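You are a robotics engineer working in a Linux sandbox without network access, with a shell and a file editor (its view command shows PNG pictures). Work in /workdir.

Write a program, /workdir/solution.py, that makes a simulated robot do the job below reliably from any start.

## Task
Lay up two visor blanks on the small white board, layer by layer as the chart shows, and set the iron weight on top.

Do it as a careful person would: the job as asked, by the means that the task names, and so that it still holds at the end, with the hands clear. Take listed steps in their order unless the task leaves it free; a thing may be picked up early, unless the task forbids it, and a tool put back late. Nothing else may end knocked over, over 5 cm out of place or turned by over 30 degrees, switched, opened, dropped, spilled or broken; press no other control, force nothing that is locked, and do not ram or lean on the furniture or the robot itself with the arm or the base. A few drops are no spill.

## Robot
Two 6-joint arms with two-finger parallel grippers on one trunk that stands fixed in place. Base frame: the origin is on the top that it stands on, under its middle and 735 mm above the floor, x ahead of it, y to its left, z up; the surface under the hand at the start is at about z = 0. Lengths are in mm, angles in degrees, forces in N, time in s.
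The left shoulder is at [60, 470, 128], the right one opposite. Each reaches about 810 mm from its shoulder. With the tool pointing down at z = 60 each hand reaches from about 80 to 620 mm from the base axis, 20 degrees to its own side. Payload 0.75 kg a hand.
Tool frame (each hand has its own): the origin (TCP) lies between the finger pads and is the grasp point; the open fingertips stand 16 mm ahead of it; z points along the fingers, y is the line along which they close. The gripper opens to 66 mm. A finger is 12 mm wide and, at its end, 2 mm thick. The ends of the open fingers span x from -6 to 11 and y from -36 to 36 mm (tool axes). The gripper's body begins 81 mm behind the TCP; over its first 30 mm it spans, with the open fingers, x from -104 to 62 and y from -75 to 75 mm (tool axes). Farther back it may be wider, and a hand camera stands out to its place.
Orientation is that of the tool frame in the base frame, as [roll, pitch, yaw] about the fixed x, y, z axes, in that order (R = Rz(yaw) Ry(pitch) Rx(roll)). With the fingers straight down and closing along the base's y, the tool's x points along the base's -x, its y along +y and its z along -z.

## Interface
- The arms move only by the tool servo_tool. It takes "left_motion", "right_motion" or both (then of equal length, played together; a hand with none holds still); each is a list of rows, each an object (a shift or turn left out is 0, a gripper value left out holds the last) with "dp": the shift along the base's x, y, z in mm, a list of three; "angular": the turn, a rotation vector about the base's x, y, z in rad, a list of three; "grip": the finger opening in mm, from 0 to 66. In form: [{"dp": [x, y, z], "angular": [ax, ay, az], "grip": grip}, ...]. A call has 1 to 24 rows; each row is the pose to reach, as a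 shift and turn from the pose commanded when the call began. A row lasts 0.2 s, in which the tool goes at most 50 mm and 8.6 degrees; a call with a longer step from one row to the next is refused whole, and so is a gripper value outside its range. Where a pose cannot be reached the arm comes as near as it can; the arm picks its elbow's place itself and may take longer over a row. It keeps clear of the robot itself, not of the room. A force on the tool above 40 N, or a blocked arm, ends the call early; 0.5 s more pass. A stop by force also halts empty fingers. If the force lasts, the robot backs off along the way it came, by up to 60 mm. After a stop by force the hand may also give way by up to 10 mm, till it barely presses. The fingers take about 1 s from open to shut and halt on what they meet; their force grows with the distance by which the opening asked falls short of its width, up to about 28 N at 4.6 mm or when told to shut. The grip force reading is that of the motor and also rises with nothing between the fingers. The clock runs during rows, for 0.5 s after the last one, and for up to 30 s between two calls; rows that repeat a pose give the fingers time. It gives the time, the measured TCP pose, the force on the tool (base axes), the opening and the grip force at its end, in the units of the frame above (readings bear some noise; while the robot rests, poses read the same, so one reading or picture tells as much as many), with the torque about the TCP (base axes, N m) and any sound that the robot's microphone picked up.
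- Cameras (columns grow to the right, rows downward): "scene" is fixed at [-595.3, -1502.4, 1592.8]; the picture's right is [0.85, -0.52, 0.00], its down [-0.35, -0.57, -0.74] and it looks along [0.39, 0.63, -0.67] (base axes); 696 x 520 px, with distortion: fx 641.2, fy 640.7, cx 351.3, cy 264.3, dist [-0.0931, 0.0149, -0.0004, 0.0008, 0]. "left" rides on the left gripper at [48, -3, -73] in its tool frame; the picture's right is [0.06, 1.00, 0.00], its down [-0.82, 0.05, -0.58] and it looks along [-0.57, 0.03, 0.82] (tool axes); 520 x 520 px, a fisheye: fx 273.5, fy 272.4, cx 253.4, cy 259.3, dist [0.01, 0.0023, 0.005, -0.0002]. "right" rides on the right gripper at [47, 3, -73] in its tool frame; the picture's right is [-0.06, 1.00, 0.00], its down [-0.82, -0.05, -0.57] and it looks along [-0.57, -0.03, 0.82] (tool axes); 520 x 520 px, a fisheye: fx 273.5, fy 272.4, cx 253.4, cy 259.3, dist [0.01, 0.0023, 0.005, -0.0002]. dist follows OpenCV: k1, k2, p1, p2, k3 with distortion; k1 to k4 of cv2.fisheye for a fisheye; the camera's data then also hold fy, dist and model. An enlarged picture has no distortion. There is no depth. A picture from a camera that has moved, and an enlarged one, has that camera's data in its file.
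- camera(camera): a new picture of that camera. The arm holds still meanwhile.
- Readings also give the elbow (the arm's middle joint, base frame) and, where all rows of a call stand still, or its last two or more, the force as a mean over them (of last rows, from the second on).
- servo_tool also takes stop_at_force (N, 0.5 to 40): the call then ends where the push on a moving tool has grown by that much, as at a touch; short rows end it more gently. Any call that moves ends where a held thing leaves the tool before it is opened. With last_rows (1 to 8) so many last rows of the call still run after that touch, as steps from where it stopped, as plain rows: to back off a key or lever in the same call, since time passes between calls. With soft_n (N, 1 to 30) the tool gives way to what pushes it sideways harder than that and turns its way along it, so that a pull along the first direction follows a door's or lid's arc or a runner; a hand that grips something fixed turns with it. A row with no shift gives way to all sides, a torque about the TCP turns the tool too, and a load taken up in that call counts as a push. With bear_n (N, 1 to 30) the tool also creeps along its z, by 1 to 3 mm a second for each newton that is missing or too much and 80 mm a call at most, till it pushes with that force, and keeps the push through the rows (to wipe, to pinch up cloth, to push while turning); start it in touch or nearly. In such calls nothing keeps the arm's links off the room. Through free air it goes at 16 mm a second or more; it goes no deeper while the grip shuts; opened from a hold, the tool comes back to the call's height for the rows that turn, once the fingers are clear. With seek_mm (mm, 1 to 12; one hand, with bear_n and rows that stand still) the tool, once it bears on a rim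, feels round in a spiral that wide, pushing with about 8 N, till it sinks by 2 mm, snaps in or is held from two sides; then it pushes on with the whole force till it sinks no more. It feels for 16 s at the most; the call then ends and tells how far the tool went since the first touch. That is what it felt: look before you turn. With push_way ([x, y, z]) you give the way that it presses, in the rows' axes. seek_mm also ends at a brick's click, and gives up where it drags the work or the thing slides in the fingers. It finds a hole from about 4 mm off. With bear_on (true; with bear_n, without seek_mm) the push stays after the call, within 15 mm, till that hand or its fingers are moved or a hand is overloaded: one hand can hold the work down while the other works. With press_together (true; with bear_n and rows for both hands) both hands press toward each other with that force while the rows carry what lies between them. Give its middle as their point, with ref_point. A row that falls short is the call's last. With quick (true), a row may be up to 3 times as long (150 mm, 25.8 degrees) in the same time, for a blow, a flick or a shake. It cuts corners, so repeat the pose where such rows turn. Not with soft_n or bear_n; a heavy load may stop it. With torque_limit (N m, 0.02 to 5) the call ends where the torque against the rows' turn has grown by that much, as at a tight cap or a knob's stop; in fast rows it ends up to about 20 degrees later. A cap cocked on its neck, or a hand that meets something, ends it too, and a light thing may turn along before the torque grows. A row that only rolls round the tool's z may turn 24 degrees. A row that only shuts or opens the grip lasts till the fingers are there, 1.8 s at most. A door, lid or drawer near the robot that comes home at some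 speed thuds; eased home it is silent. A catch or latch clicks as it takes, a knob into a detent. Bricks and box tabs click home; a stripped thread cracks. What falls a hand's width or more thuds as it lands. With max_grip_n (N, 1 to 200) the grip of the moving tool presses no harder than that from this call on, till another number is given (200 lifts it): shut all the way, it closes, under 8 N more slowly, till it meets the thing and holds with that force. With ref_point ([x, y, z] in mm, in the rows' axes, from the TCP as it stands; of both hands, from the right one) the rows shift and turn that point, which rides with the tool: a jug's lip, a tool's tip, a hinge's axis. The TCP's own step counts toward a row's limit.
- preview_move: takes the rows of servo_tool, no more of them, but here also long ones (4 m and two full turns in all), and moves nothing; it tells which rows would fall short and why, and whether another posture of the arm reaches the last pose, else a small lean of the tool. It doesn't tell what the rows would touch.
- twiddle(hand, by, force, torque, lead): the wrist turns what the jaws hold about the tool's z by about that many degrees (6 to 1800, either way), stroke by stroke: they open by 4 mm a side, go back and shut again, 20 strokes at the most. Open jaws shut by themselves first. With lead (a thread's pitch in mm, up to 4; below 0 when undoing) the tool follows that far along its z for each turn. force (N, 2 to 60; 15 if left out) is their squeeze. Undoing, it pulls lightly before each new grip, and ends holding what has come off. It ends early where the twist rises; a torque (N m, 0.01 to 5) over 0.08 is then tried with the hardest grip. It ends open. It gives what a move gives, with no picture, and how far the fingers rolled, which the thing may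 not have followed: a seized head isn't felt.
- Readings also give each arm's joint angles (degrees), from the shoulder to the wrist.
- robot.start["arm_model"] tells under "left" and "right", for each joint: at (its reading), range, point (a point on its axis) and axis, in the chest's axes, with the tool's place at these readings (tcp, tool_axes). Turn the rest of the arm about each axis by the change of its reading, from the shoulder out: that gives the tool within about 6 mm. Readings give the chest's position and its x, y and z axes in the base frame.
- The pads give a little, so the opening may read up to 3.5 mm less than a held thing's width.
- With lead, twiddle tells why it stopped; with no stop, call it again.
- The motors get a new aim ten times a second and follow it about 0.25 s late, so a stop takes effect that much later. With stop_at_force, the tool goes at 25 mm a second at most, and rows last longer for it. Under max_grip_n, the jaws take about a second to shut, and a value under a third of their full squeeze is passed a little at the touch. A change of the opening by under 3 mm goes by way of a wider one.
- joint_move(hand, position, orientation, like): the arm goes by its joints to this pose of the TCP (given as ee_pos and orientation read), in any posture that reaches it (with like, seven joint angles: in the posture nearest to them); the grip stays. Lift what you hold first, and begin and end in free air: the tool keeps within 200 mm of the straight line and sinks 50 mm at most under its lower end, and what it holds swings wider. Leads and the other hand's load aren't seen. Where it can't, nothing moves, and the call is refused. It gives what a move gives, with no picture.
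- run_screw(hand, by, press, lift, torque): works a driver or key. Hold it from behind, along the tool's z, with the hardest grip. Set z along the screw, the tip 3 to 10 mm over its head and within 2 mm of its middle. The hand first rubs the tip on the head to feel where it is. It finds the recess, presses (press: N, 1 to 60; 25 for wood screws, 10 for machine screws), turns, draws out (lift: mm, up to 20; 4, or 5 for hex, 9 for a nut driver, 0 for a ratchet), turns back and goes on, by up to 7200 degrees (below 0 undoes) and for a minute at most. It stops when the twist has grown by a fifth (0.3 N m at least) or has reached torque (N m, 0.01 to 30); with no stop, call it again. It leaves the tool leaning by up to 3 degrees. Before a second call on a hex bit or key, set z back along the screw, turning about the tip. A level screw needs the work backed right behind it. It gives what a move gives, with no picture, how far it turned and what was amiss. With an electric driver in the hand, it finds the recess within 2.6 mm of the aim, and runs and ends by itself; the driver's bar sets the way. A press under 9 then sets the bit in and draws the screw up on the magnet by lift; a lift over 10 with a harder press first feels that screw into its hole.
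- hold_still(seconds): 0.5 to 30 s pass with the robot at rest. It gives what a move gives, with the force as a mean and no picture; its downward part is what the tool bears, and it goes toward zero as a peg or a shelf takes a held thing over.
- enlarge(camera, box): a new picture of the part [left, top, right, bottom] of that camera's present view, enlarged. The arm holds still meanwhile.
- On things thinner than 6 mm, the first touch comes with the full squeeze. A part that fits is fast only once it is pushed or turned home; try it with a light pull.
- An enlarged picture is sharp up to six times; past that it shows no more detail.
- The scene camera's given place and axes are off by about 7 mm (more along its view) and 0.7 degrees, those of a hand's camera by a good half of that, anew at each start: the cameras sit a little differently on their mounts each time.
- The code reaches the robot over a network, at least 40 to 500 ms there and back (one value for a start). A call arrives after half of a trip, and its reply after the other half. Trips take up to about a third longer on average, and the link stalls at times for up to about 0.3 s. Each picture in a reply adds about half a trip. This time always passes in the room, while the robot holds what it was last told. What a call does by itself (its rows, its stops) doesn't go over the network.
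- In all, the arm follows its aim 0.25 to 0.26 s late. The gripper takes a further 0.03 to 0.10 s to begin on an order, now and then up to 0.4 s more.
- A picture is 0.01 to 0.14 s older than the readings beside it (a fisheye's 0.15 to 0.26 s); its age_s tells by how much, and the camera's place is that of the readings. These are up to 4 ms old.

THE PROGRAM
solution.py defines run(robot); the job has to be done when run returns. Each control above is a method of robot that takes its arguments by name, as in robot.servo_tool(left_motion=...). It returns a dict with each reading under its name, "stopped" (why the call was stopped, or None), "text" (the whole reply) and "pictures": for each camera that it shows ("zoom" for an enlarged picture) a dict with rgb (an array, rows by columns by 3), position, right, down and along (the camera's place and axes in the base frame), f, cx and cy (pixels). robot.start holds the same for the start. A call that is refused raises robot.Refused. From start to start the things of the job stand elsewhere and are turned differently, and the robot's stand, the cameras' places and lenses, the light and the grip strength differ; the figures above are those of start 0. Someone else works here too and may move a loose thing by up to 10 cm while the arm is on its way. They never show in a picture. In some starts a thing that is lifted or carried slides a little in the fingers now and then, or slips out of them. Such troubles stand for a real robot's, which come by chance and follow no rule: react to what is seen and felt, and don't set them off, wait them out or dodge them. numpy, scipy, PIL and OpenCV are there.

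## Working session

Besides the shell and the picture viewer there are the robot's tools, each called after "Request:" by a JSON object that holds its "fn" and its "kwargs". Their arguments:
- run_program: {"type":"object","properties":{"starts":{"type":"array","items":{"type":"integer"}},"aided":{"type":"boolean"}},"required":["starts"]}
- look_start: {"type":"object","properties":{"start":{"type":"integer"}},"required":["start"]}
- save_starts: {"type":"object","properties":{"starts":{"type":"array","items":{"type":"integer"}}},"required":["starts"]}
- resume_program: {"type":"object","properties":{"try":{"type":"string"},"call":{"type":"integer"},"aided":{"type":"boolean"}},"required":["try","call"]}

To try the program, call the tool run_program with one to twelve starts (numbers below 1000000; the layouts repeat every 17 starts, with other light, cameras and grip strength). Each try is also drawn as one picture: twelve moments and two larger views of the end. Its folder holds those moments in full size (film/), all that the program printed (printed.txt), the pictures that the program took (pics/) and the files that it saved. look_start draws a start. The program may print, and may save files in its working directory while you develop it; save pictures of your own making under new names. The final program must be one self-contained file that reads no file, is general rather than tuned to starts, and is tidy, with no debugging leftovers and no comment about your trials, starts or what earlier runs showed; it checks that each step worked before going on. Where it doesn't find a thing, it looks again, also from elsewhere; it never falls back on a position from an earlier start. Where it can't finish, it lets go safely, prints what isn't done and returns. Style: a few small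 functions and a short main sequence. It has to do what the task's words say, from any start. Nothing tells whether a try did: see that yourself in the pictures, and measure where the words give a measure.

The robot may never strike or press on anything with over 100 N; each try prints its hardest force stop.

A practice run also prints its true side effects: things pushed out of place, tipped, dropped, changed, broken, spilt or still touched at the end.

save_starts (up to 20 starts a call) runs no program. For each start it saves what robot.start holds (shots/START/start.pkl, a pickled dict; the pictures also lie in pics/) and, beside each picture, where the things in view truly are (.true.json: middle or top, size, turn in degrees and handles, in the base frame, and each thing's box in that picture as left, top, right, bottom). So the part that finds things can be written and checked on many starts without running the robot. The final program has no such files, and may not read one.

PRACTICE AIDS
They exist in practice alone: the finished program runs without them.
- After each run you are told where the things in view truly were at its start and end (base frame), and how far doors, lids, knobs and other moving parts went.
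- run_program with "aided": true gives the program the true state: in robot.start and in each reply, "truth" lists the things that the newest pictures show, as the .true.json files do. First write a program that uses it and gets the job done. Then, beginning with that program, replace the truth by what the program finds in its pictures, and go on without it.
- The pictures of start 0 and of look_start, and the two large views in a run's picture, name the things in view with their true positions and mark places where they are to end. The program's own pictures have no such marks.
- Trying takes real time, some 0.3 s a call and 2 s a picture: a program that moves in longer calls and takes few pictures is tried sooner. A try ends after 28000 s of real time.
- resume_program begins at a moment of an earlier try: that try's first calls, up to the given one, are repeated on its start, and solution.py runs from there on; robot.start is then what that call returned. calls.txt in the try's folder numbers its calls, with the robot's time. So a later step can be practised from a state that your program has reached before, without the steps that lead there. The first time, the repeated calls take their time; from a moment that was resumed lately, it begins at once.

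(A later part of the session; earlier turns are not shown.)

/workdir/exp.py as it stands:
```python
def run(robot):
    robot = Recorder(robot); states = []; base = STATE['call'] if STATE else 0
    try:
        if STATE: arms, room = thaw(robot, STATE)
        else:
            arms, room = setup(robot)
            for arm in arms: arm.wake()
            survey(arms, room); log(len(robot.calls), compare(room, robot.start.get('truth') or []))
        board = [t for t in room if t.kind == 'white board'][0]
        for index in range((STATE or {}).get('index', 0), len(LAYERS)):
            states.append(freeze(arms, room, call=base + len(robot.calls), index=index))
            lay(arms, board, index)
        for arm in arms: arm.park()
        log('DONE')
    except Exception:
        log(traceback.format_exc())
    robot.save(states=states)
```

```bash
cd /workdir && ls && wc -l src/*.py dev.py exp.py && cat src/10_geom.py src/15_things.py src/20_arm.py
```

```text
a1.py
a2.py
a3.py
a4.py
a5.py
an.py
build.py
core.py
dev.py
dev.txt
ed.py
exp.py
lib.py
mont.py
pics
runs
shots
solution.py
src
start0
t1.py
t10.py
t11.py
t12.py
t13.py
t2.py
t3.py
t4.py
t5.py
t6.py
t7.py
t8.py
t9.py
truecal.pkl
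view
   67 src/10_geom.py
  104 src/15_things.py
  188 src/20_arm.py
  174 src/30_see.py
  129 src/40_survey.py
  111 src/50_plan.py
  150 src/60_do.py
   94 dev.py
   17 exp.py
 1034 total
import contextlib
import functools
import itertools

import cv2
import numpy as np
from scipy.ndimage import map_coordinates
from scipy.optimize import least_squares
from scipy.spatial.transform import Rotation


class Trouble(Exception):
    """A step did not work out."""


# ---------------------------------------------------------------- poses (4 x 4, mm, degrees)

def shift(x=0.0, y=0.0, z=0.0):
    pose = np.eye(4)
    pose[:3, 3] = x, y, z
    return pose


def turn(axis, degrees):
    i, j = {"x": (1, 2), "y": (2, 0), "z": (0, 1)}[axis]
    c, s = np.cos(np.radians(degrees)), np.sin(np.radians(degrees))
    pose = np.eye(4)
    pose[[i, i, j, j], [i, j, i, j]] = c, -s, s, c
    return pose


def twist(values):
    """The pose for a shift and a rotation vector, six numbers in all."""
    pose = shift(*values[:3])
    pose[:3, :3] = cv2.Rodrigues(np.radians(values[3:6]))[0]
    return pose


def apply(pose, points):
    return np.asarray(points, float) @ pose[:3, :3].T + pose[:3, 3]


def gap(start, end):
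    """Shift (mm) and rotation vector (rad) from one pose to another, in base axes."""
    return end[:3, 3] - start[:3, 3], Rotation.from_matrix(end[:3, :3] @ start[:3, :3].T).as_rotvec()


def heading(vector):
    return np.degrees(np.arctan2(vector[1], vector[0]))


def wrap(angle, period=360):
    return (angle + period / 2) % period - period / 2


def downward(spin):
    """Fingers down, the hand's camera facing that heading."""
    return turn("z", spin) @ turn("y", 180)


def tipped(way, lean):
    """The turn that swings downward fingers out towards a heading."""
    return turn("z", way) @ turn("y", -lean) @ turn("z", -way)


inverse, norm = np.linalg.inv, np.linalg.norm



# ---------------------------------------------------------------- the things

class Prism:
    """An upright convex solid: its corners anticlockwise, and the heights it spans."""

    def __init__(self, corners, low, high):
        self.corners, self.low, self.high = np.array(corners, float), low, high
        self.sides = np.roll(self.corners, -1, 0) - self.corners
        outward = np.c_[self.sides[:, 1], -self.sides[:, 0]] / norm(self.sides, axis=1)[:, None]
        self.normals = np.vstack([np.c_[outward, np.zeros(len(outward))], [0, 0, 1], [0, 0, -1]])
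        self.limits = np.r_[np.sum(outward * self.corners, 1), high, -low]

    def distance(self, points):
        """How far points are from the solid at least, taking it to reach down to the table."""
        return (points @ self.normals[:-1].T - self.limits[:-1]).max(-1)

    def covers(self, eye, points):
        """Whether the line from the eye through each point meets the solid."""
        slope = (points - eye) @ self.normals.T + 1e-12
        reach = (self.limits - self.normals @ eye) / slope
        return np.where(slope < 0, reach, 0).max(1) < np.where(slope > 0, reach, np.inf).min(1)

    def rim(self, places):
        """Points on the top rim, counted in sides from the first corner, and their outward directions."""
        side = places.astype(int)
        flat = self.corners[side] + self.sides[side] * (places - side)[:, None]
        return np.c_[flat, np.full(len(flat), self.high)], self.normals[side]


def block(length, width, low, high, x=0.0, y=0.0):
    return Prism(np.array([[1, -1], [1, 1], [-1, 1], [-1, -1]]) * [length / 2, width / 2] + [x, y], low, high)


def disc(diameter, low, high):
    angles = np.radians(np.arange(0, 360, 15))
    return Prism(np.c_[np.cos(angles), np.sin(angles)] * diameter / 2, low, high)


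# the colour cue that shows each kind of thing, the cue's usual step at its edge, and its shape
KINDS = {
    "white board": ("white", 0.45, [block(210, 150, 0, 16)]),
    "sheath": ("tan", 0.45, [block(140, 100, 1, 1.5)]),
    "fibre pad": ("tan", 0.4, [block(92, 60, 5, 9), block(66, 36, 5, 15)]),
    "blue plate": ("blue", 0.5, [block(180, 100, 0, 3), block(6, 50, 0, 22, 90), block(6, 50, 0, 22, -90)]),
    "red plate": ("red", 0.5, [block(140, 100, 0, 8), block(12, 80, 8, 25, 58), block(12, 80, 8, 25, -58)]),
    "iron weight": ("iron", 0.3, [disc(62, 0, 20), disc(26, 20, 46)]),
    "chart": ("white", 0.45, [block(420, 32, -1, 0, y=16), block(420, 297, -5, 0, y=148.5)]),
    "batten": (None, 0, [block(200, 11, 0, 8, y=25)]),
    "post": (None, 0, [disc(100, 0, 600)]),
    "arm base": (None, 0, [disc(205, 0, 25), disc(140, 0, 100)]),
    "unseen": (None, 0, [block(2000, 2000, 0, 130), block(500, 2000, 0, 270, x=750)]),
    "wall": (None, 0, [block(3000, 500, 0, 1000, y=250)]),
}


class Thing:
    """A thing in the room; its pose is that of the middle of its underside, x along its length."""

    def __init__(self, kind, pose):
        self.kind, self.pose, self.laid = kind, pose, False
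        self.step, self.parts = KINDS[kind][1:]
        self.roughness = 3.0 if kind == "fibre pad" else 1.5

    @property
    def cue(self):
        """On a sheath, a pad differs from its ground only by being darker."""
        return "dark" if self.kind == "fibre pad" and self.place[2] > 12 else KINDS[self.kind][0]

    @property
    def place(self):
        return self.pose[:3, 3]

    @property
    def yaw(self):
        return heading(self.pose[:, 0])

    @property
    def frame(self):
        """Its pose without any slope."""
        return shift(*self.place) @ turn("z", self.yaw)

    def put(self, x, y, yaw):
        """The same thing elsewhere, at the same height and slope."""
        return Thing(self.kind, shift(x, y) @ turn("z", yaw - self.yaw) @ shift(*-self.place[:2]) @ self.pose)

    def distance(self, points):
        own = apply(inverse(self.pose), points)
        return np.min([part.distance(own) for part in self.parts], 0)

    def outline(self, eye):
        """Points on its outline as seen from the eye, and their outward directions, in its own axes."""
        eye, found = apply(inverse(self.pose), eye), []
        for part in self.parts:
            counts = np.ceil(norm(part.sides, axis=1) / 9)
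            points, ways = part.rim(np.concatenate([side + np.arange(0.5, n) / n for side, n in enumerate(counts)]))
            facing = np.sum((eye - points) * ways, 1) > 0
            points[facing, 2] = part.low
            keep = ~np.any([other.covers(eye, points + ways) for other in self.parts], 0)
            if self.kind == "white board":      # a side face may look like the top or like the table
                keep &= ~facing
            found.append(np.c_[points, ways][keep])
        return np.hsplit(np.vstack(found), 2)


# ---------------------------------------------------------------- the arms

JOINTS = [0, 1, 3, 4, 5, 6]                     # the six real ones among the seven readings
LOWEST = np.array([-120, -90, 12, -160, 14, -165])
HIGHEST = np.array([120, 64, 168, 160, 120, 165])
UPPER_ARM, FOREARM, WRIST = np.array([60.0, 0.0, 300.0]), 300.0, 199.7
PARKED = np.array([0.0, -30.0, 100.0, 0.0, 100.0, 0.0])
PLAY = np.array([0.25, 1.0, 0.45, 0.3, 0.25, 0.25])   # how far friction lets each joint trail its aim
OPEN = 66.0
BERTH = {"chart": 12, "fibre pad": -8}          # more room for what is easily knocked over, less for what gives way
# balls (x, y, z, radius in tool axes) that enclose the hand, and one shut finger
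HAND = np.array([[0, y, -96, 23] for y in (-52, -26, 0, 26, 52)]
                + [[48, 0, -78, 24], [-45, 0, -100, 28], [-80, 0, -95, 28], [0, 0, -145, 42], [0, 0, -200, 42]], float)
DIGIT = np.array([[8, 2, 16, 0], [-2, 2, 16, 0], [10, 5, 4, 0], [-6, 5, 4, 0], [12, 9, -3, 0], [-8, 9, -3, 0],
                  [16, 16, -22, 0], [-14, 16, -22, 0], [-3, 20, -55, 22]], float)


class Arm:
    """One arm. Its poses and joint angles are the true ones: readings plus calibrated offsets."""

    def __init__(self, robot, side, room):
        self.robot, self.side, self.room, self.sign = robot, side, room, 1 if side == "right" else -1
        self.shoulder = np.add(robot.start["arm_model"][side]["point"][1], robot.start["chest position"])
        self.offset, self.other = np.zeros(6), None
        self.note(robot.start)
        self.mount = inverse(self.pose) @ camera_pose(robot.start["pictures"][side])
        self.aim = self.reading.copy()          # what the motors were last told
        self.trail = np.zeros(6)                # how far the joints are thought to trail that aim
        self.load = np.zeros((0, 4))            # balls that stand for a held thing, in tool axes

    def wake(self):
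        """Make the place where the arm stands its aim."""
        start, side = self.robot.start, self.side
        self.note(self.robot.joint_move(hand=side, position=start[side + "_ee_pos"], orientation=start[side + "_orientation"],
                                        like=start[side + "_joint angles"]))

    def note(self, reply):
        self.reading = np.array(reply[self.side + "_joint angles"])[JOINTS]
        self.width = reply[self.side + "_grip_width"]

    @property
    def q(self):
        return self.reading + self.offset

    @property
    def pose(self):
        return self.tool(self.q)

    def elbow(self, q):
        return shift(*self.shoulder) @ turn("z", self.sign * q[0]) @ turn("y", q[1]) @ shift(*UPPER_ARM) @ turn("y", q[2])

    def tool(self, q):
        wrist = turn("z", self.sign * q[3]) @ turn("y", q[4]) @ turn("z", self.sign * q[5])
        return self.elbow(q) @ shift(z=FOREARM) @ wrist @ shift(z=WRIST)

    def joints(self, pose, spare=0):
        """Joint angles for a tool pose, or None where it is out of reach."""
        to_wrist = apply(pose, [0, 0, -WRIST]) - self.shoulder
        far, upper = norm(to_wrist), norm(UPPER_ARM)
        if not 120 < far < upper + FOREARM - 10 + 2 * spare:
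            return None
        kink = np.arctan2(UPPER_ARM[0], UPPER_ARM[2])
        bend = np.arccos((far ** 2 - upper ** 2 - FOREARM ** 2) / (2 * upper * FOREARM)) + kink
        dip = np.arccos(to_wrist[2] / far) - np.arccos((far ** 2 + upper ** 2 - FOREARM ** 2) / (2 * upper * far)) - kink
        q = [self.sign * heading(to_wrist), np.degrees(dip), np.degrees(bend)]
        rest = self.elbow(q)[:3, :3].T @ pose[:3, :3]
        q = np.r_[q, self.sign * heading(rest[:, 2]), np.degrees(np.arccos(np.clip(rest[2, 2], -1, 1))),
                  self.sign * heading([-rest[2, 0], rest[2, 1]])]
        return q if np.all((LOWEST - spare < q) & (q < HIGHEST + spare)) else None

    def balls(self, q, width, working=False):
        """Middles and radii of balls round the forearm, the hand and its load; fingers at work may come close."""
        digit = DIGIT + [0, width / 2, 0, -5 * working]
        hand = np.vstack([HAND, digit, digit * [1, -1, 1, 1], self.load[:0 if working else None]])
        forearm = apply(self.elbow(q), np.outer(np.linspace(0, FOREARM, 7), [0, 0, 1]))
        return np.vstack([apply(self.tool(q), hand[:, :3]), forearm]), np.r_[hand[:, 3], 80, np.full(6, 42)]

    def clearance(self, postures, width, working=False):
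        """How near each ball comes to the table, the things and the other arm in these postures."""
        middles, radii = (np.array(part) for part in zip(*(self.balls(q, width, working) for q in postures)))
        others, sizes = self.other.balls(self.other.q, self.other.width)
        gaps = [middles[..., 2], (norm(middles[..., None, :] - others, axis=-1) - sizes - 20).min(-1)]
        gaps += [thing.distance(middles) - BERTH.get(thing.kind, 0) for thing in self.room]
        return (np.min(gaps, 0) - radii).min(0)

    def rate(self, poses, width, working=False):
        """The cost of taking these poses in turn: near a joint's end or an obstacle it is high."""
        postures = [self.joints(pose) for pose in poses]
        if any(q is None for q in postures) or np.abs(np.diff(postures, axis=0)).max(initial=0) > 50:
            return np.inf
        spare = np.minimum(postures - LOWEST, HIGHEST - postures).min(0)
        room = self.clearance(postures, width, working)
        return np.inf if room.min() < 4 else np.sum((15 - spare).clip(0)) + np.sum((20 - room).clip(0) ** 2) / 25

    def play(self, aims, grip=None, **options):
        """Send motor aims as rows."""
        for first in range(0, len(aims), 24):
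            batch, start = aims[first:first + 24], self.tool(self.aim)
            rows = [dict(zip(("dp", "angular"), (part.tolist() for part in gap(start, self.tool(q))))) for q in batch]
            if grip is not None:
                for row, width in zip(rows, np.broadcast_to(grip, len(aims))[first:]):
                    row["grip"] = float(width)
            reply = self.robot.servo_tool(**{self.side + "_motion": rows}, **options)
            self.note(reply)
            for aim in batch:
                self.aim, self.trail = aim, np.clip(self.trail + aim - self.aim, -PLAY, PLAY)
            if reply["stopped"] or "out of reach" in reply["text"]:
                self.aim, self.trail = self.reading.copy(), np.zeros(6)
                raise Trouble(reply["stopped"] or "the %s arm fell short" % self.side)

    def follow(self, postures, grip=None, **options):
        """Pass through these postures, with the aim leading each joint by its friction."""
        aims, aim, trail = [], self.aim, self.trail
        for step in np.diff([self.q, *postures], axis=0):
            lead = np.clip(trail + PLAY * step / 0.2, -PLAY, PLAY)
            aim, trail = aim + step + lead - trail, lead
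            aims.append(aim)
        self.play(aims, grip, **options)

    def glide(self, poses, pace=10.0, grip=None, **options):
        """Move the tool along straight lines through these poses, pace mm a row."""
        postures = []
        for start, end in zip([self.pose, *poses], poses):
            move, spin = gap(start, end)
            count = int(max(norm(move), 5.5 * np.degrees(norm(spin))) / pace) + 1
            for part in np.linspace(0, 1, count + 1)[1:]:
                pose = twist([0, 0, 0, *np.degrees(spin) * part]) @ start
                pose[:3, 3] = start[:3, 3] + part * move
                postures.append(self.joints(pose, 3))
        if any(q is None for q in postures):
            raise Trouble("the %s arm cannot reach there" % self.side)
        self.follow(postures, None if grip is None else np.linspace(self.width, grip, len(postures) + 1)[1:].clip(0, OPEN), **options)

    def reach(self, pose, pace=4.0, grip=None):
        """Glide to a pose, and correct what is left of the way."""
        for _ in range(5):
            self.glide([pose], pace, grip)
            move, spin = gap(self.pose, pose)
            if norm(move) < 1.3 and np.degrees(norm(spin)) < 1.3:
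                break
            grip = None

    def grip(self, width, rows=4, **options):
        self.play([self.aim] * rows, width, **options)

    def steps(self, start, end, pace):
        """Postures from one to another by the joints, easing in and out, about pace mm apart."""
        poses = [self.tool(q) for q in np.linspace(start, end, 7)]
        moves = [gap(a, b) for a, b in zip(poses, poses[1:])]
        length = 6 * max(max(norm(move), 5.5 * np.degrees(norm(spin))) for move, spin in moves)
        part = np.linspace(0, 1, int(1.25 * max(length, 3 * np.abs(end - start).max()) / pace) + 3)[1:]
        return start + np.outer(0.5 * part + 0.5 * (3 - 2 * part) * part ** 2, end - start)

    def travel(self, goal, pace=40.0, grip=None):
        """Go through free air to a posture, by a detour where the direct way is not clear."""
        width, dice = max(self.width, grip or 0), np.random.default_rng(0)
        needed = np.minimum(30, self.clearance([self.q, goal], width) - 3)
        for spread in np.linspace(0, 1, 400):
            share = 0.5 + min(4 * spread, 1) * dice.uniform(-0.5, 0.5, 6)
            via = np.clip(self.q + share * (goal - self.q) + spread * dice.normal([0, -20, -10, 0, 20, 0], [20, 25, 25, 0, 10, 0]), LOWEST, HIGHEST)
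            if np.all(self.clearance(np.vstack([np.linspace(self.q, via, 12), np.linspace(via, goal, 12)]), width) > needed):
                break
        else:
            raise Trouble("the %s arm finds no clear way" % self.side)
        stops = [self.aim] + ([via - self.offset] if spread else []) + [goal - self.offset]
        self.play(np.vstack([self.steps(a, b, pace) for a, b in zip(stops, stops[1:])]), grip)

    def park(self):
        if np.abs(self.q - PARKED).max() > 8:
            self.travel(PARKED)

    def look(self):
        return View(self, self.robot.camera(camera=self.side)["pictures"][self.side])

    def look_at(self, target, distance, spin=0, lean=0, way=0):
        """Take a picture of a point, from as near to the wished side and turn as the arm can get."""
        out, choices = heading(target - self.shoulder), []
        for more, swing, farther in itertools.product((0, -12, 12, 25, 40), (0, 45, -45, 90, -90), (0, 60, -50)):
            pose = shift(*target) @ tipped(out, more) @ tipped(out + way, lean) @ downward(out + spin + swing)
            pose = pose @ shift(0.1 * distance, 0, -distance - farther) @ shift(*-self.mount[:3, 3])
            choices.append((self.rate([pose], OPEN) + abs(more) + abs(swing) / 2 + abs(farther) / 2, pose))
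        cost, pose = min(choices, key=lambda choice: choice[0])
        if cost == np.inf:
            return None
        self.travel(self.joints(pose), grip=OPEN)
        return self.look()
```

```bash
cd /workdir && cat src/30_see.py src/40_survey.py
```

```text
# ---------------------------------------------------------------- seeing

# one open finger as the hand camera sees it: its back, the two corners of its tip, its gripping face
FINGER = np.array([[16.1, 49.4, -22.0], [8.4, 33.1, 16.0], [-1.9, 33.1, 16.0], [-22.1, 38.3, -45.0]])
# colour cues, from the logarithms of red, green and blue
CUES = {"white": lambda *rgb: np.min(rgb, 0), "iron": lambda *rgb: -np.max(rgb, 0) - 0.4 * np.ptp(rgb, axis=0),
        "tan": lambda r, g, b: g - b, "dark": lambda r, g, b: -r, "blue": lambda r, g, b: b - r, "red": lambda r, g, b: r - 2 * g + b}


def camera_pose(picture):
    pose = shift(*picture["position"])
    pose[:3, :3] = Rotation.from_matrix(np.c_[picture["right"], picture["down"], picture["along"]]).as_matrix()
    return pose


class View:
    """A hand camera's picture with the joint readings that belong to it."""

    def __init__(self, arm, picture):
        self.arm, self.lens, self.reading, self.width = arm, picture, arm.reading.copy(), arm.width
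        self.colours, self.cues = np.log(cv2.GaussianBlur(picture["rgb"].astype(np.float32), (0, 0), 0.8) + 4), {}

    @property
    def tool(self):
        return self.arm.tool(self.reading + self.arm.offset)

    @property
    def pose(self):
        return self.tool @ self.arm.mount

    def project(self, points, camera=None):
        x, y, z = apply(inverse(self.pose if camera is None else camera), points).T
        radial = np.hypot(x, y) + 1e-9
        angle = np.arctan2(radial, z)
        scale = angle * np.polyval([*self.lens["dist"][3::-1], 1], np.minimum(angle, 1.5) ** 2) / radial
        return np.stack([self.lens["f"] * scale * x + self.lens["cx"], self.lens["fy"] * scale * y + self.lens["cy"]], -1)

    def across(self, points, along, outward, camera=None):
        """Where points on an edge show, and the unit direction there that crosses the edge outward."""
        pixels = self.project(points, camera)
        normal = (self.project(points + along, camera) - pixels) @ [[0, -1], [1, 0]]
        normal *= np.sign(np.sum((self.project(points + outward, camera) - pixels) * normal, 1))[:, None]
        return pixels, normal / (norm(normal, axis=1)[:, None] + 1e-12)

    def misfit(self, points, pixels, normal, camera=None):
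        return np.sum((self.project(points, camera) - pixels) * normal, 1)

    def hidden(self):
        """Where the fingers, the hand or the rim of the lens are in the way."""
        lens = self.lens
        rim, fingers = np.ones(lens["rgb"].shape[:2], np.uint8), np.zeros(lens["rgb"].shape[:2], np.uint8)
        cv2.circle(rim, (int(lens["cx"]), int(lens["cy"])), int(1.06 * lens["f"]), 0, -1)
        rim[int(lens["cy"] + 0.6 * lens["f"]):] = 1
        for side in (1, -1):
            shape = (FINGER - [0, (OPEN - self.width) / 2, 0]) * [1, side, 1]
            edge = self.project(np.vstack([np.linspace(a, b, 6) for a, b in zip(shape, shape[1:])]), self.arm.mount)
            beyond = lens["cx"] + 400 * side
            cv2.fillPoly(fingers, [np.vstack([[beyond, edge[0, 1]], edge, [edge[-1, 0], 600], [beyond, 600]]).astype(np.int32)], 1)
        return rim | cv2.dilate(fingers, np.ones((11, 11), np.uint8))

    def cue(self, name):
        """A colour cue, counted from the grey of the table, NaN where it is hidden."""
        if name not in self.cues:
            colours = np.where(self.hidden()[..., None], np.nan, self.colours)
            sample = colours[::8, ::8].reshape(-1, 3)
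            sample = sample[np.isfinite(sample[:, 0])]
            grey = np.argsort(np.ptp(sample, axis=1))[:len(sample) // 3]
            self.cues[name] = CUES[name](*(colours - np.median(sample[grey], 0)).transpose(2, 0, 1)).astype(np.float32)
        return self.cues[name]


def from_above(views, cue, x, y, height):
    """A cue on a level grid, blended from the pictures; the near and steep ones count most."""
    total = weights = 0
    points = np.stack([x, y, np.full(x.shape, height)], -1)
    for view in views:
        pixels = view.project(points.reshape(-1, 3)).astype(np.float32).reshape(*x.shape, 2)
        values = cv2.remap(view.cue(cue), pixels, None, cv2.INTER_LINEAR, borderValue=np.nan)
        ray = view.pose[:3, 3] - points
        weight = np.isfinite(values) * ray[..., 2].clip(0) ** 6 / norm(ray, axis=-1) ** 8
        total, weights = total + weight * np.nan_to_num(values), weights + weight
    return total / np.where(weights > 0, weights, np.nan)


def search(views, like, reach, yaws=range(0, 180, 5), cell=4.0, blur=8):
    """Places within reach of a thing where the pictures show its outline, the best first."""
    body = like.parts[0]
    points, ways = body.rim(np.arange(0.5, 28) / 28 * len(body.corners))
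    probes = np.vstack([points - blur * ways, points + blur * ways, points[7:14] * [1, 0, 1]]) - [0, 0, (body.high - body.low) / 2]
    border, cells = int(norm(probes, axis=1).max() / cell) + 2, 2 * int(reach / cell) + 1
    axis = (np.arange(cells + 2 * border) - (cells // 2 + border)) * cell
    x, y = np.meshgrid(like.place[0] + axis, like.place[1] + axis, indexing="ij")
    level = functools.cache(lambda k: from_above(views, like.cue, x, y, k * cell).astype(np.float32))
    scores = []
    for yaw in yaws:
        spots = np.round(apply(like.put(0, 0, yaw).pose, probes) / cell).astype(int) + [border, border, 0]
        inner, outer, middle = np.split(np.array([level(k)[i:i + cells, j:j + cells] for i, j, k in spots]), [28, 56])
        sides = np.nan_to_num(np.clip((inner - outer) / like.step, -1, 1), nan=0.35).reshape(4, -1, cells, cells).mean(1)
        if like.kind == "chart":                # only a strip along its foot is sought
            sides = sides[[0, 2, 3]]
        if like.kind == "sheath":               # two pads in a row have its outline, but a gap between them
            sides[0] = np.fmin(sides[0], 1.6 - (np.fmax.reduce(middle) - np.fmin.reduce(middle)) / like.step)
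        scores.append((sides.mean(0) + sides.min(0)) / 2)
    best, found = cv2.blur(np.max(scores, 0), (3, 3)), []
    while best.max() > 0.5:
        i, j = np.unravel_index(best.argmax(), best.shape)
        found.append(like.put(x[i + border, 0], y[0, j + border], yaws[np.argmax([score[i, j] for score in scores])]))
        found[-1].score = best.max()
        cv2.circle(best, (int(j), int(i)), int(0.8 * np.ptp(body.corners, axis=0).min() / cell), 0, -1)
    return found


def edges(image, pixels, across, span, least):
    """From each pixel, look across the outline for the place where the image steps down."""
    offsets = np.arange(-span - 2, span + 2.1, 0.5)
    line = pixels[:, None] + offsets[:, None] * across[:, None]
    values = map_coordinates(image, [line[..., 1], line[..., 0]], order=1, cval=np.nan)
    steps = np.nan_to_num(values[:, :-4] - values[:, 4:])
    best = np.argmax(steps * (1 - 0.4 * (offsets[2:-2] / span) ** 2), 1).clip(1, steps.shape[1] - 2)
    before, peak, after = (steps[np.arange(len(pixels)), best + d] for d in (-1, 0, 1))
    fine = np.clip((before - after) / np.minimum(before - 2 * peak + after, -1e-6), -2, 2) / 4
    clear = np.isfinite(values[:, len(offsets) // 2])
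    return pixels + (offsets[best + 2] + fine)[:, None] * across, clear, clear & (peak > least)


def match(view, thing, span):
    """Pair points of a thing's outline with edges in the picture; also tells how many points were in plain sight."""
    camera = view.pose
    points, ways = thing.outline(camera[:3, 3])
    places, outward = apply(thing.pose, points), ways @ thing.pose[:3, :3].T
    pixels, normal = view.across(places, np.cross(thing.pose[:3, 2], outward), outward)
    scale = np.clip(300 / norm(places - camera[:3, 3], axis=1), 1, 4)[:, None]      # near edges look coarser
    pixels, clear, good = edges(view.cue(thing.cue), pixels, normal * scale, span, 0.25 * thing.step)
    if view.width < 5:                          # a held sheet is bent near the fingers
        clear &= (norm(places - view.tool[:3, 3], axis=1) > 60) & (np.sum((camera[:3, 3] - places) * outward, 1) < 0)
    return tuple(part[good & clear] for part in (points, pixels, normal / scale)), clear.sum()


def trace(views, thing, slack=0.0):
    """Fit a thing's outline to the pictures' edges; slack is how far its slope may be off, in degrees.

    Returns the fitted thing, the share of the outline that fits, and the sightings (view, matched edges)."""
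    fitted, change, spread = thing, np.zeros(6), np.array([20, 20, 3 * slack, slack, slack, 10]) + 0.01
    for span in (14, 8, 4, 3):
        matches, counts = zip(*(match(view, fitted, span) for view in views))
        seen = list(zip(views, matches))
        fit = least_squares(lambda c: np.r_[misfits(thing.pose @ twist(c), seen), c / spread],
                            change, loss="cauchy", f_scale=max(span / 4, 0.8), x_scale=spread, xtol=1e-4)
        fitted, change = Thing(thing.kind, thing.pose @ twist(fit.x)), fit.x
    return fitted, np.sum(np.abs(fit.fun[:-6]) < thing.roughness) / max(sum(counts), 10), seen


def misfits(pose, seen):
    return np.concatenate([view.misfit(apply(pose, points), *rest) for view, (points, *rest) in seen] + [[]])


def fit_mount(arm, views):
    """Find where the camera really sits on the hand, from the open fingers in the mean of many pictures."""
    image, view = -np.log(np.mean([np.exp(view.colours.max(2)) for view in views], 0)), views[0]
    ends = [(shape[i], shape[i + 1], side) for side in (1, -1) for shape in [FINGER * [1, side, 1]] for i in range(3)]
    points = np.vstack([np.linspace(a, b, 14)[2:-2] for a, b, _ in ends])
    along = np.repeat([(b - a) / norm(b - a) for a, b, _ in ends], 10, axis=0)
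    outward = 0.05 * (points - np.repeat([[5, 43 * side, -5] for _, _, side in ends], 10, axis=0))
    change = np.zeros(3)
    for span in (40, 25, 12, 5, 3):
        pixels, normal = view.across(points, along, outward, shift(*change) @ arm.mount)
        pixels, _, good = edges(image, pixels, normal, span, 0.1)
        fit = least_squares(lambda c: np.r_[view.misfit(points, pixels, normal, shift(*c) @ arm.mount)[good], c / 5],
                            change, loss="cauchy", f_scale=max(span / 5, 0.8))
        change = fit.x
    arm.mount = shift(*change) @ arm.mount
    return view, (points[good], pixels[good], normal[good])


# ---------------------------------------------------------------- the survey

NEEDED = {"white board": 1, "sheath": 4, "fibre pad": 4, "blue plate": 1, "red plate": 1, "iron weight": 1, "chart": 1}
CRISP = ("white board", "sheath", "blue plate", "red plate")    # their edges are sharp enough to calibrate on
# where the left hand looks (the right one at the mirror image): x, y, z, distance, spin, lean
SIGHTS = [(400, 250, 0, 390, 30, 0), (400, 430, 0, 390, -30, 0), (190, 470, 0, 370, 10, 0), (170, 250, 0, 390, 60, 0),
          (230, 70, 0, 400, -30, 15), (250, -60, 0, 420, 20, 30), (560, 60, 100, 400, 0, 60), (410, 0, 0, 360, 40, 25)]


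def candidates(views, kind, middle, reach):
    """Whatever looks like this kind of thing in the pictures and lies clear of the robot, the likeliest first."""
    if kind == "chart":
        feet = search(views, Thing(kind, shift(*middle)), reach, range(-120, -59, 2), 5.0, 14)
        return [Thing(kind, foot.pose @ shift(y=-5) @ turn("x", 63)) for foot in feet if foot.place[0] > 300]
    like = Thing(kind, shift(*middle, 5 * (kind == "sheath")))
    return [thing for thing in search(views, like, reach, [0] if kind == "iron weight" else range(0, 180, 5))
            if thing.place[0] > 30 and all(fixed.distance(thing.place) > 15 for fixed in views[0].arm.room if fixed.cue is None)]


def likeliest(views, kinds):
    return [thing for kind in kinds for thing in candidates(views, kind, (350, 0), 620)[:NEEDED[kind]]]


def steep(view, thing):
    return norm(thing.place - view.pose[:3, 3]) < 1.6 * view.pose[2, 3]


def gather(views):
    """The crisp things that the pictures show one by one, each with its sightings (view, matched edges)."""
    seen = {}
    for view, kind in itertools.product(views, CRISP):
        for rough in candidates([view], kind, apply(view.pose, [0, -170, 250])[:2], 300):
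            same = [thing for thing in seen if thing.kind == kind and norm(thing.place - rough.place) < 65]
            if same:
                rough = rough.put(*rough.place[:2], same[0].yaw + wrap(rough.yaw - same[0].yaw, 180))
            _, share, sighting = trace([view], rough, 8 if kind == "sheath" else 4)
            if share > 0.65 and steep(view, rough):
                seen.setdefault(same[0] if same else rough, []).extend(sighting)
    return seen


def sightings(views, thing):
    traced = [trace([view], thing, 3 if thing.kind == "sheath" else 0.7) for view in views if steep(view, thing)]
    return [sighting[0] for _, share, sighting in traced if share > 0.65]


def adjust(arms, seen, fingers):
    """Fit the joint offsets, the camera mounts and the things' poses to all sightings; returns the share that fits."""
    starts = [(arm.offset, arm.mount) for arm in arms], [thing.pose for thing in seen]
    spread = np.concatenate([[1.2, 1.2, 1.2, 4, 1.2, 4, 4, 4, 4, 0.3, 0.3, 0.3]] * len(arms)
                            + [[99, 99, 5, 9, 9, 99] if thing.kind == "sheath" else [99, 99, 0, 0, 0, 99] for thing in seen])

    def misfit(free):
        values = np.zeros(len(spread))
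        values[spread > 0] = free
        values = iter(values.reshape(-1, 6))
        for arm, (offset, mount) in zip(arms, starts[0]):
            arm.offset, arm.mount = offset + next(values), mount @ twist(next(values))
        for thing, pose in zip(seen, starts[1]):
            thing.pose = pose @ twist(next(values))
        return np.concatenate([misfits(thing.pose, seen[thing]) for thing in seen]
                              + [view.misfit(*matches, view.arm.mount) for view, matches in fingers] + [free / spread[spread > 0]])

    free = np.zeros(np.sum(spread > 0))
    for loss, scale in (("soft_l1", 4), ("cauchy", 1)):
        free = least_squares(misfit, free, loss=loss, f_scale=scale, ftol=1e-3).x
    return np.mean(np.abs(misfit(free)) < 2)


def photograph(arms, sights):
    """Let one arm after the other look at its sights, and park it."""
    views = []
    for arm in arms:
        arm.other.park()
        views += [arm.look_at(np.array(sight[:3], float), *sight[3:]) for sight in sights(arm)]
    arms[-1].park()
    return [view for view in views if view]


def overview(arm, dx=0, dy=0):
    return [(x + dx, -arm.sign * (y + dy), z, far, arm.sign * spin, lean) for x, y, z, far, spin, lean in SIGHTS]


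def close_sights(arm, things):
    """Near views, from different sides, of the things that this arm can calibrate itself on."""
    sights = []
    for thing in things:
        if thing.kind == "white board":
            sights += [(*thing.place, 250, arm.sign * spin, lean, arm.sign * way) for spin, lean, way in ((70, 30, 70), (-70, 30, -70), (0, 0, 0))]
        elif thing.place[1] * arm.sign < 0:
            sights.append((*thing.place, 200, 80 * (-1) ** len(sights), 25, 130 * (-1) ** (len(sights) // 2)))
    return sights


def survey(arms, room):
    """Find all things, and learn from them how far the joints and cameras are off their readings."""
    for dx, dy in ((0, 0), (-50, 80), (50, -80)):
        room[:] = [fixed for fixed in room if fixed.cue is None] + [Thing("unseen", shift())]
        views = photograph(arms, lambda arm: overview(arm, dx, dy))
        room.pop()
        fingers = [fit_mount(arm, [view for view in views if view.arm is arm]) for arm in arms]
        adjust(arms, gather(views), fingers)
        things = likeliest(views, NEEDED)
        if len(things) < sum(NEEDED.values()):
            continue
        room += things
        room[0].pose[1, 3] = max(room[0].place[1], max(thing.place[1] for thing in things) + 220)
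        crisp = [thing for thing in things if thing.kind in CRISP]
        views += photograph(arms[::-1], lambda arm: close_sights(arm, crisp))
        seen = {thing: sightings(views, thing) for thing in crisp}
        if adjust(arms, seen, fingers) > 0.85 and all(seen.values()):
            others = likeliest(views, [kind for kind in NEEDED if kind not in CRISP])
            room[-len(things):] = crisp + others
            if len(crisp + others) == len(things):
                room += [Thing("batten", pick_frames(thing)[0]) for thing in crisp if thing.kind == "sheath"]
                return
    raise Trouble("not all things were found")


def set_up(robot):
    """The two arms, and the room that they know of before they have looked."""
    room = []
    arms = [Arm(robot, side, room) for side in ("left", "right")]
    arms[0].other, arms[1].other = arms[::-1]
    room += [Thing("wall", shift(y=arms[0].shoulder[1] + 115)), Thing("wall", shift(x=740) @ turn("z", -90)), Thing("post", shift())]
    room += [Thing("arm base", shift(*arm.shoulder[:2])) for arm in arms]
    return arms, room
```

```bash
cd /workdir && cat src/50_plan.py src/60_do.py
```

```text
# ---------------------------------------------------------------- planning

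DROOP = 8                                       # how far a sheet hangs below the line of the fingers
PINCH = 22                                      # the opening with which they go round its edge
# where the other things are gripped: x and z of the fingertips, the way in which the hand may lean, the opening
HANDLES = {"fibre pad": (0, 2, 0, OPEN), "blue plate": (90, 6, 90, 30), "red plate": (58, 11, 90, 36), "iron weight": (0, 24, 0, 56)}


class Grip:
    """A way to hold a thing: the fingertips' place on it, the way they lean, and the hand's spin, in its frame."""

    def __init__(self, cost, tip, way, spin, leans, width):
        self.cost, self.tip, self.way, self.spin, self.leans, self.width = cost, tip, way, spin, leans, width

    def pose(self, frame, lean, ahead=0.0, up=0.0, opened=0.0):
        """The tool pose; with the fingers opened, it is the lower one that is at the place."""
        attitude = tipped(self.way, lean) @ downward(self.spin)
        lower = shift(-3, np.sign(attitude[2, 1]) * opened / 2, -16)
        return frame @ shift(*self.tip) @ shift(*turn("z", self.way)[:2, 0] * ahead, up) @ attitude @ lower


def grips(kind):
    """All ways to hold this kind of thing, the handiest first."""
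    if kind == "sheath":                        # by its raised edge, on the +y side of its frame, or by a corner of that edge
        spots = [(abs(x) / 5 + abs(skew), x, 41 + abs(skew) / 5, skew) for x in (0, 30, -30) for skew in range(-30, 31, 15)]
        spots += [(12 + abs(skew - 50) / 4, -62 * end, 42 + max(skew - 90, 0) / 4, skew * end) for end in (1, -1) for skew in range(0, 106, 15)]
        found = [Grip(cost, (x, y, 2), skew - 90, skew - 90 + flip, (45, 38, 52), PINCH) for cost, x, y, skew in spots for flip in (90, -90)]
    else:
        x, z, way, width = HANDLES[kind]
        found = [Grip(abs(lean) / 2, (x, 0, z + abs(lean) / 10), way, way + flip, (lean, lean / 2)[:1 + (kind == "fibre pad")], width)
                 for lean in (0, 10, -10, 20, -20, 30, -30, 40, -40) for flip in (0, 180)]
    return sorted(found, key=lambda grip: grip.cost)


def lid(grip, lean):
    """Steps (ahead, up) that raise a sheet like a lid about its free edge, and then into the air."""
    free = np.max((KINDS["sheath"][2][0].corners - grip.tip[:2]) @ turn("z", grip.way)[:2, 0])
    hang = np.radians(DROOP + 90 - lean)
    return [(free * (1 - np.cos(angle)), free * np.sin(angle) + extra)
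            for angle, extra in ((16 / free, 0), (0.6 * hang, 0), (hang, 0), (hang, 45))]


def pick_path(kind, grip, frame, lean):
    """The poses for taking a thing: above it, close to it, round it, and up."""
    if kind == "sheath":
        steps = [(-17, 55, OPEN), (-17, 14, OPEN), (-17, 0, PINCH), (0, 0, PINCH), (1.5, 5, PINCH), (2, 11, PINCH)] + lid(grip, lean)[1:]
        return [grip.pose(frame, lean, *step) for step in steps]
    return [grip.pose(frame, lean, up=up) for up in (80, 28, 0, 80)]


def place_path(kind, grip, frame, lean):
    """The poses for laying it down: from above to its place, and away."""
    if kind == "sheath":
        return [grip.pose(frame, lean, *step) for step in lid(grip, lean)[::-1] + [(1, 14, 16), (-24, 6, 16), (-34, 70, 16)]]
    return [grip.pose(frame, lean, up=up) for up in (60, 15, 0, 80)]


def pick_frames(thing):
    if thing.kind == "sheath":
        return [shift(z=-thing.place[2]) @ thing.frame @ turn("z", 0 if thing.pose[2, 1] > 0 else 180)]
    return alike(thing.kind, thing.pose)


def alike(kind, frame):
    """The frames in which a thing lies just the same."""
    return [frame @ turn("z", angle) for angle in range(0, 360, 30 if kind == "iron weight" else 180)]


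def best_end(arm, path, kind, grip, frames):
    """The cheapest frame and lean for one end of a move, with their cost."""
    choices = [(arm.rate(path(kind, grip, frame, lean), grip.width, True) + abs(lean - grip.leans[0]) / 2, frame, lean)
               for frame in frames for lean in grip.leans]
    return min(choices, key=lambda choice: choice[0])


def plan(arms, things, goal):
    """The cheapest way to bring one of these things to the goal: thing, arm, grip, and frame and lean to pick it."""
    lowest, best = np.inf, None
    for grip, thing, arm in itertools.product(grips(things[0].kind), things, arms):
        cost = grip.cost - thing.place[0] * (thing.kind == "sheath")    # the far sheets may need the room of the first layers
        if cost < lowest:
            with set_aside(thing, arm.room):
                more, frame, lean = best_end(arm, pick_path, thing.kind, grip, pick_frames(thing))
                if cost + more < lowest:
                    cost += more + best_end(arm, place_path, thing.kind, grip, alike(thing.kind, goal))[0]
                    if cost < lowest:
                        lowest, best = cost, (thing, arm, grip, frame, lean)
    plan.cost = lowest
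    return best


@contextlib.contextmanager
def set_aside(thing, room):
    """For a while the thing does not count as an obstacle."""
    room.remove(thing)
    try:
        yield
    finally:
        room.append(thing)


# the chart, from the bottom up: kind, place along the board, turn on it, and the height that the layer adds
BLANK = [("sheath", 0, 0, 2), ("fibre pad", -34, 90, 0), ("fibre pad", 34, 90, 14), ("sheath", 0, 0, 2)]
LAYERS = BLANK + [("blue plate", 0, 0, 2)] + BLANK + [("red plate", 0, 0, 6), ("iron weight", 0, 0, 0)]


def goal_of(board, index):
    _, along, angle, _ = LAYERS[index]
    return board.frame @ shift(along, 0, board.parts[0].high + sum(layer[3] for layer in LAYERS[:index])) @ turn("z", angle)


# ---------------------------------------------------------------- handling

def lies_at(thing, goal, within, turned):
    """Whether a thing is within so many mm and degrees of its goal."""
    off = inverse(goal) @ thing.pose
    return norm(off[:2, 3]) < within and (thing.kind == "iron weight" or abs(wrap(heading(off[:, 0]), 180)) < turned)


def refit(view, thing, least=0.5):
    """Bring a thing's place up to date from a picture; tells whether it was there."""
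    fitted, share, _ = trace([view], thing)
    note_fit(view, thing, fitted, share)
    if share > least:
        thing.pose = fitted.pose
    return share > least


def find(arm, thing):
    """Look for a thing where it should be, then around there from other sides, then all over the table."""
    others = [other for other in arm.room if other.kind == thing.kind and other is not thing]
    views = [arm.look_at(thing.place, 250)]
    if views[0] and refit(views[0], thing, 0.65):
        return
    for reach, sights in ((170, [(*thing.place, 330, 0, 25, way) for way in (90, -90)]), (620, None)):
        views += [arm.look_at(np.array(sight[:3]), *sight[3:]) for sight in sights] if sights else photograph([arm, arm.other], overview)
        views = [view for view in views if view]
        roughs = [rough for z in (0, 16, 32, 48) for rough in search(views, Thing(thing.kind, shift(*thing.place[:2], z)), reach)[:5]]
        traced = [trace([view for view in views if steep(view, rough)], rough, 6) for rough in roughs]
        traced = [(share, fitted) for fitted, share, _ in traced if share > 0.55 and all(norm(fitted.place - other.place) > 12 for other in others)]
        if traced:
            thing.pose = max(traced, key=lambda pair: pair[0])[1].pose
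            return
    raise Trouble("the %s cannot be found" % thing.kind)


def take(arm, thing, grip, frame, lean):
    """Grip a thing, after a close look at it, and lift it."""
    above, near = pick_path(thing.kind, grip, frame, lean)[:2]
    arm.other.park()
    arm.travel(arm.joints(above), grip=OPEN)
    arm.glide([near])
    frame = inverse(thing.pose) @ frame
    if not refit(arm.look(), thing):
        raise Trouble("the %s has been moved" % thing.kind)
    frame = thing.pose @ frame
    path = pick_path(thing.kind, grip, frame, lean)[2:]
    arm.reach(path.pop(0), grip=grip.width)
    if thing.kind == "sheath":                  # the lower finger only ever moves forward, so that the edge stays on it
        arm.reach(path.pop(0))
        note("under", arm)
        arm.glide([path.pop(0)], 1.8)
        arm.glide([path.pop(0)], 1.0, grip=0, max_grip_n=200)
        held = inverse(grip.pose(frame, 90 + DROOP)) @ frame
    else:
        note("down", arm)
        held = inverse(arm.pose) @ frame
    arm.grip(0, 8, max_grip_n=2.5 if thing.kind == "fibre pad" else 200)
    note("shut", arm)
    if arm.width < 1:
        raise Trouble("the %s was missed" % thing.kind)
    body = thing.parts[0]
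    arm.load = np.c_[apply(held, body.rim(np.arange(8) / 8 * len(body.corners))[0]), np.full(8, 5)]
    arm.glide(path, 8)
    note("up", arm)


def lying(view, goal):
    """Where a held sheet lies on its ground, or None."""
    guesses = [Thing("sheath", goal @ shift(x, y) @ turn("z", angle)) for x, y, angle in itertools.product((0, 16, -16), (0, 16, -16), (0, 12, -12))]
    fitted, share, _ = max((trace([view], guess) for guess in guesses), key=lambda traced: traced[1])
    note_fit(view, guesses[0], fitted, share)
    return fitted if share > 0.5 else None


def put(arm, thing, grip, board, spot):
    """Bring the held thing to a spot on the board, look whether it meets it, and let go."""
    load, slid = arm.load, np.eye(4)
    for attempt in range(5):
        cost, frame, lean = best_end(arm, place_path, thing.kind, grip, [frame @ slid for frame in alike(thing.kind, board.frame @ spot)][:1 if attempt else None])
        if cost == np.inf:
            raise Trouble("the %s hand cannot get to the board" % arm.side)
        spot = inverse(board.frame) @ frame @ inverse(slid)
        path = place_path(thing.kind, grip, frame, lean)
        down, rest = (path[:4], path[4:]) if thing.kind == "sheath" else (path[:2], path[2:])
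        arm.travel(arm.joints(down[0]), 30)
        arm.glide(down[1:-1] or down[:1], 7)
        arm.reach(down[-1])
        view = arm.look()
        note("low", arm)
        if not refit(view, board, 0.3):
            arm.glide(down[::-1], 8)
            arm.park()
            find(arm.other, board)
            arm.other.park()
            continue
        sheet = lying(view, frame @ inverse(slid)) if thing.kind == "sheath" else None
        if sheet is None or lies_at(sheet, board.frame @ spot, 3, 2.5) or attempt == 4:
            break
        slid = inverse(sheet.frame) @ frame
        arm.glide(down[::-1], 8)
    thing.pose, arm.load = board.frame @ spot, arm.load[:0]
    if thing.kind == "sheath":
        arm.glide(rest[:1], 1.5, grip=16)
        arm.glide(rest[1:2], 3)
    else:
        with contextlib.suppress(Trouble):
            arm.glide(rest[:1], 3, stop_at_force=15)
        note("set", arm)
        arm.grip(64 if thing.kind == "fibre pad" else grip.width, 6, max_grip_n=200)
    arm.glide(rest[-1:])


def back_off(arm, thing):
    """Open the hand and draw it back; a thing that it had lifted is to be sought below."""
    if len(arm.load):
        thing.pose = shift(*apply(arm.pose, arm.load[:, :3]).mean(0)[:2]) @ turn("z", thing.yaw)
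    arm.load = arm.load[:0]
    arm.grip(max(arm.width, PINCH), max_grip_n=200)
    arm.glide([arm.pose @ shift(z=-20), shift(z=50) @ arm.pose @ shift(z=-20)], 6)


def lay(arms, board, index):
    """Lay one layer of the chart, and make sure that it lies right."""
    kind, room = LAYERS[index][0], arms[0].room
    spot = inverse(board.frame) @ goal_of(board, index)
    things = [thing for thing in room if thing.kind == kind and not thing.laid]
    for _ in range(6):
        for arm in arms:
            arm.park()
        chosen = plan(arms, things, board.frame @ spot)
        if chosen is None:
            raise Trouble("no %s can be brought to the board" % kind)
        thing, arm, grip, frame, lean = chosen
        note_plan(index, *chosen)
        with set_aside(thing, room):
            try:
                take(arm, thing, grip, frame, lean)
                things = [thing]
                put(arm, thing, grip, board, spot)
            except Trouble as trouble:
                print("Trying again:", trouble)
                back_off(arm, thing)
        find(arm, thing)
        note_goal(arm, thing, board.frame @ spot)
        if lies_at(thing, board.frame @ spot, *((11, 12) if kind == "fibre pad" else (7, 6))):
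            thing.laid = True
            return
    raise Trouble("the %s does not come to lie right" % kind)
```

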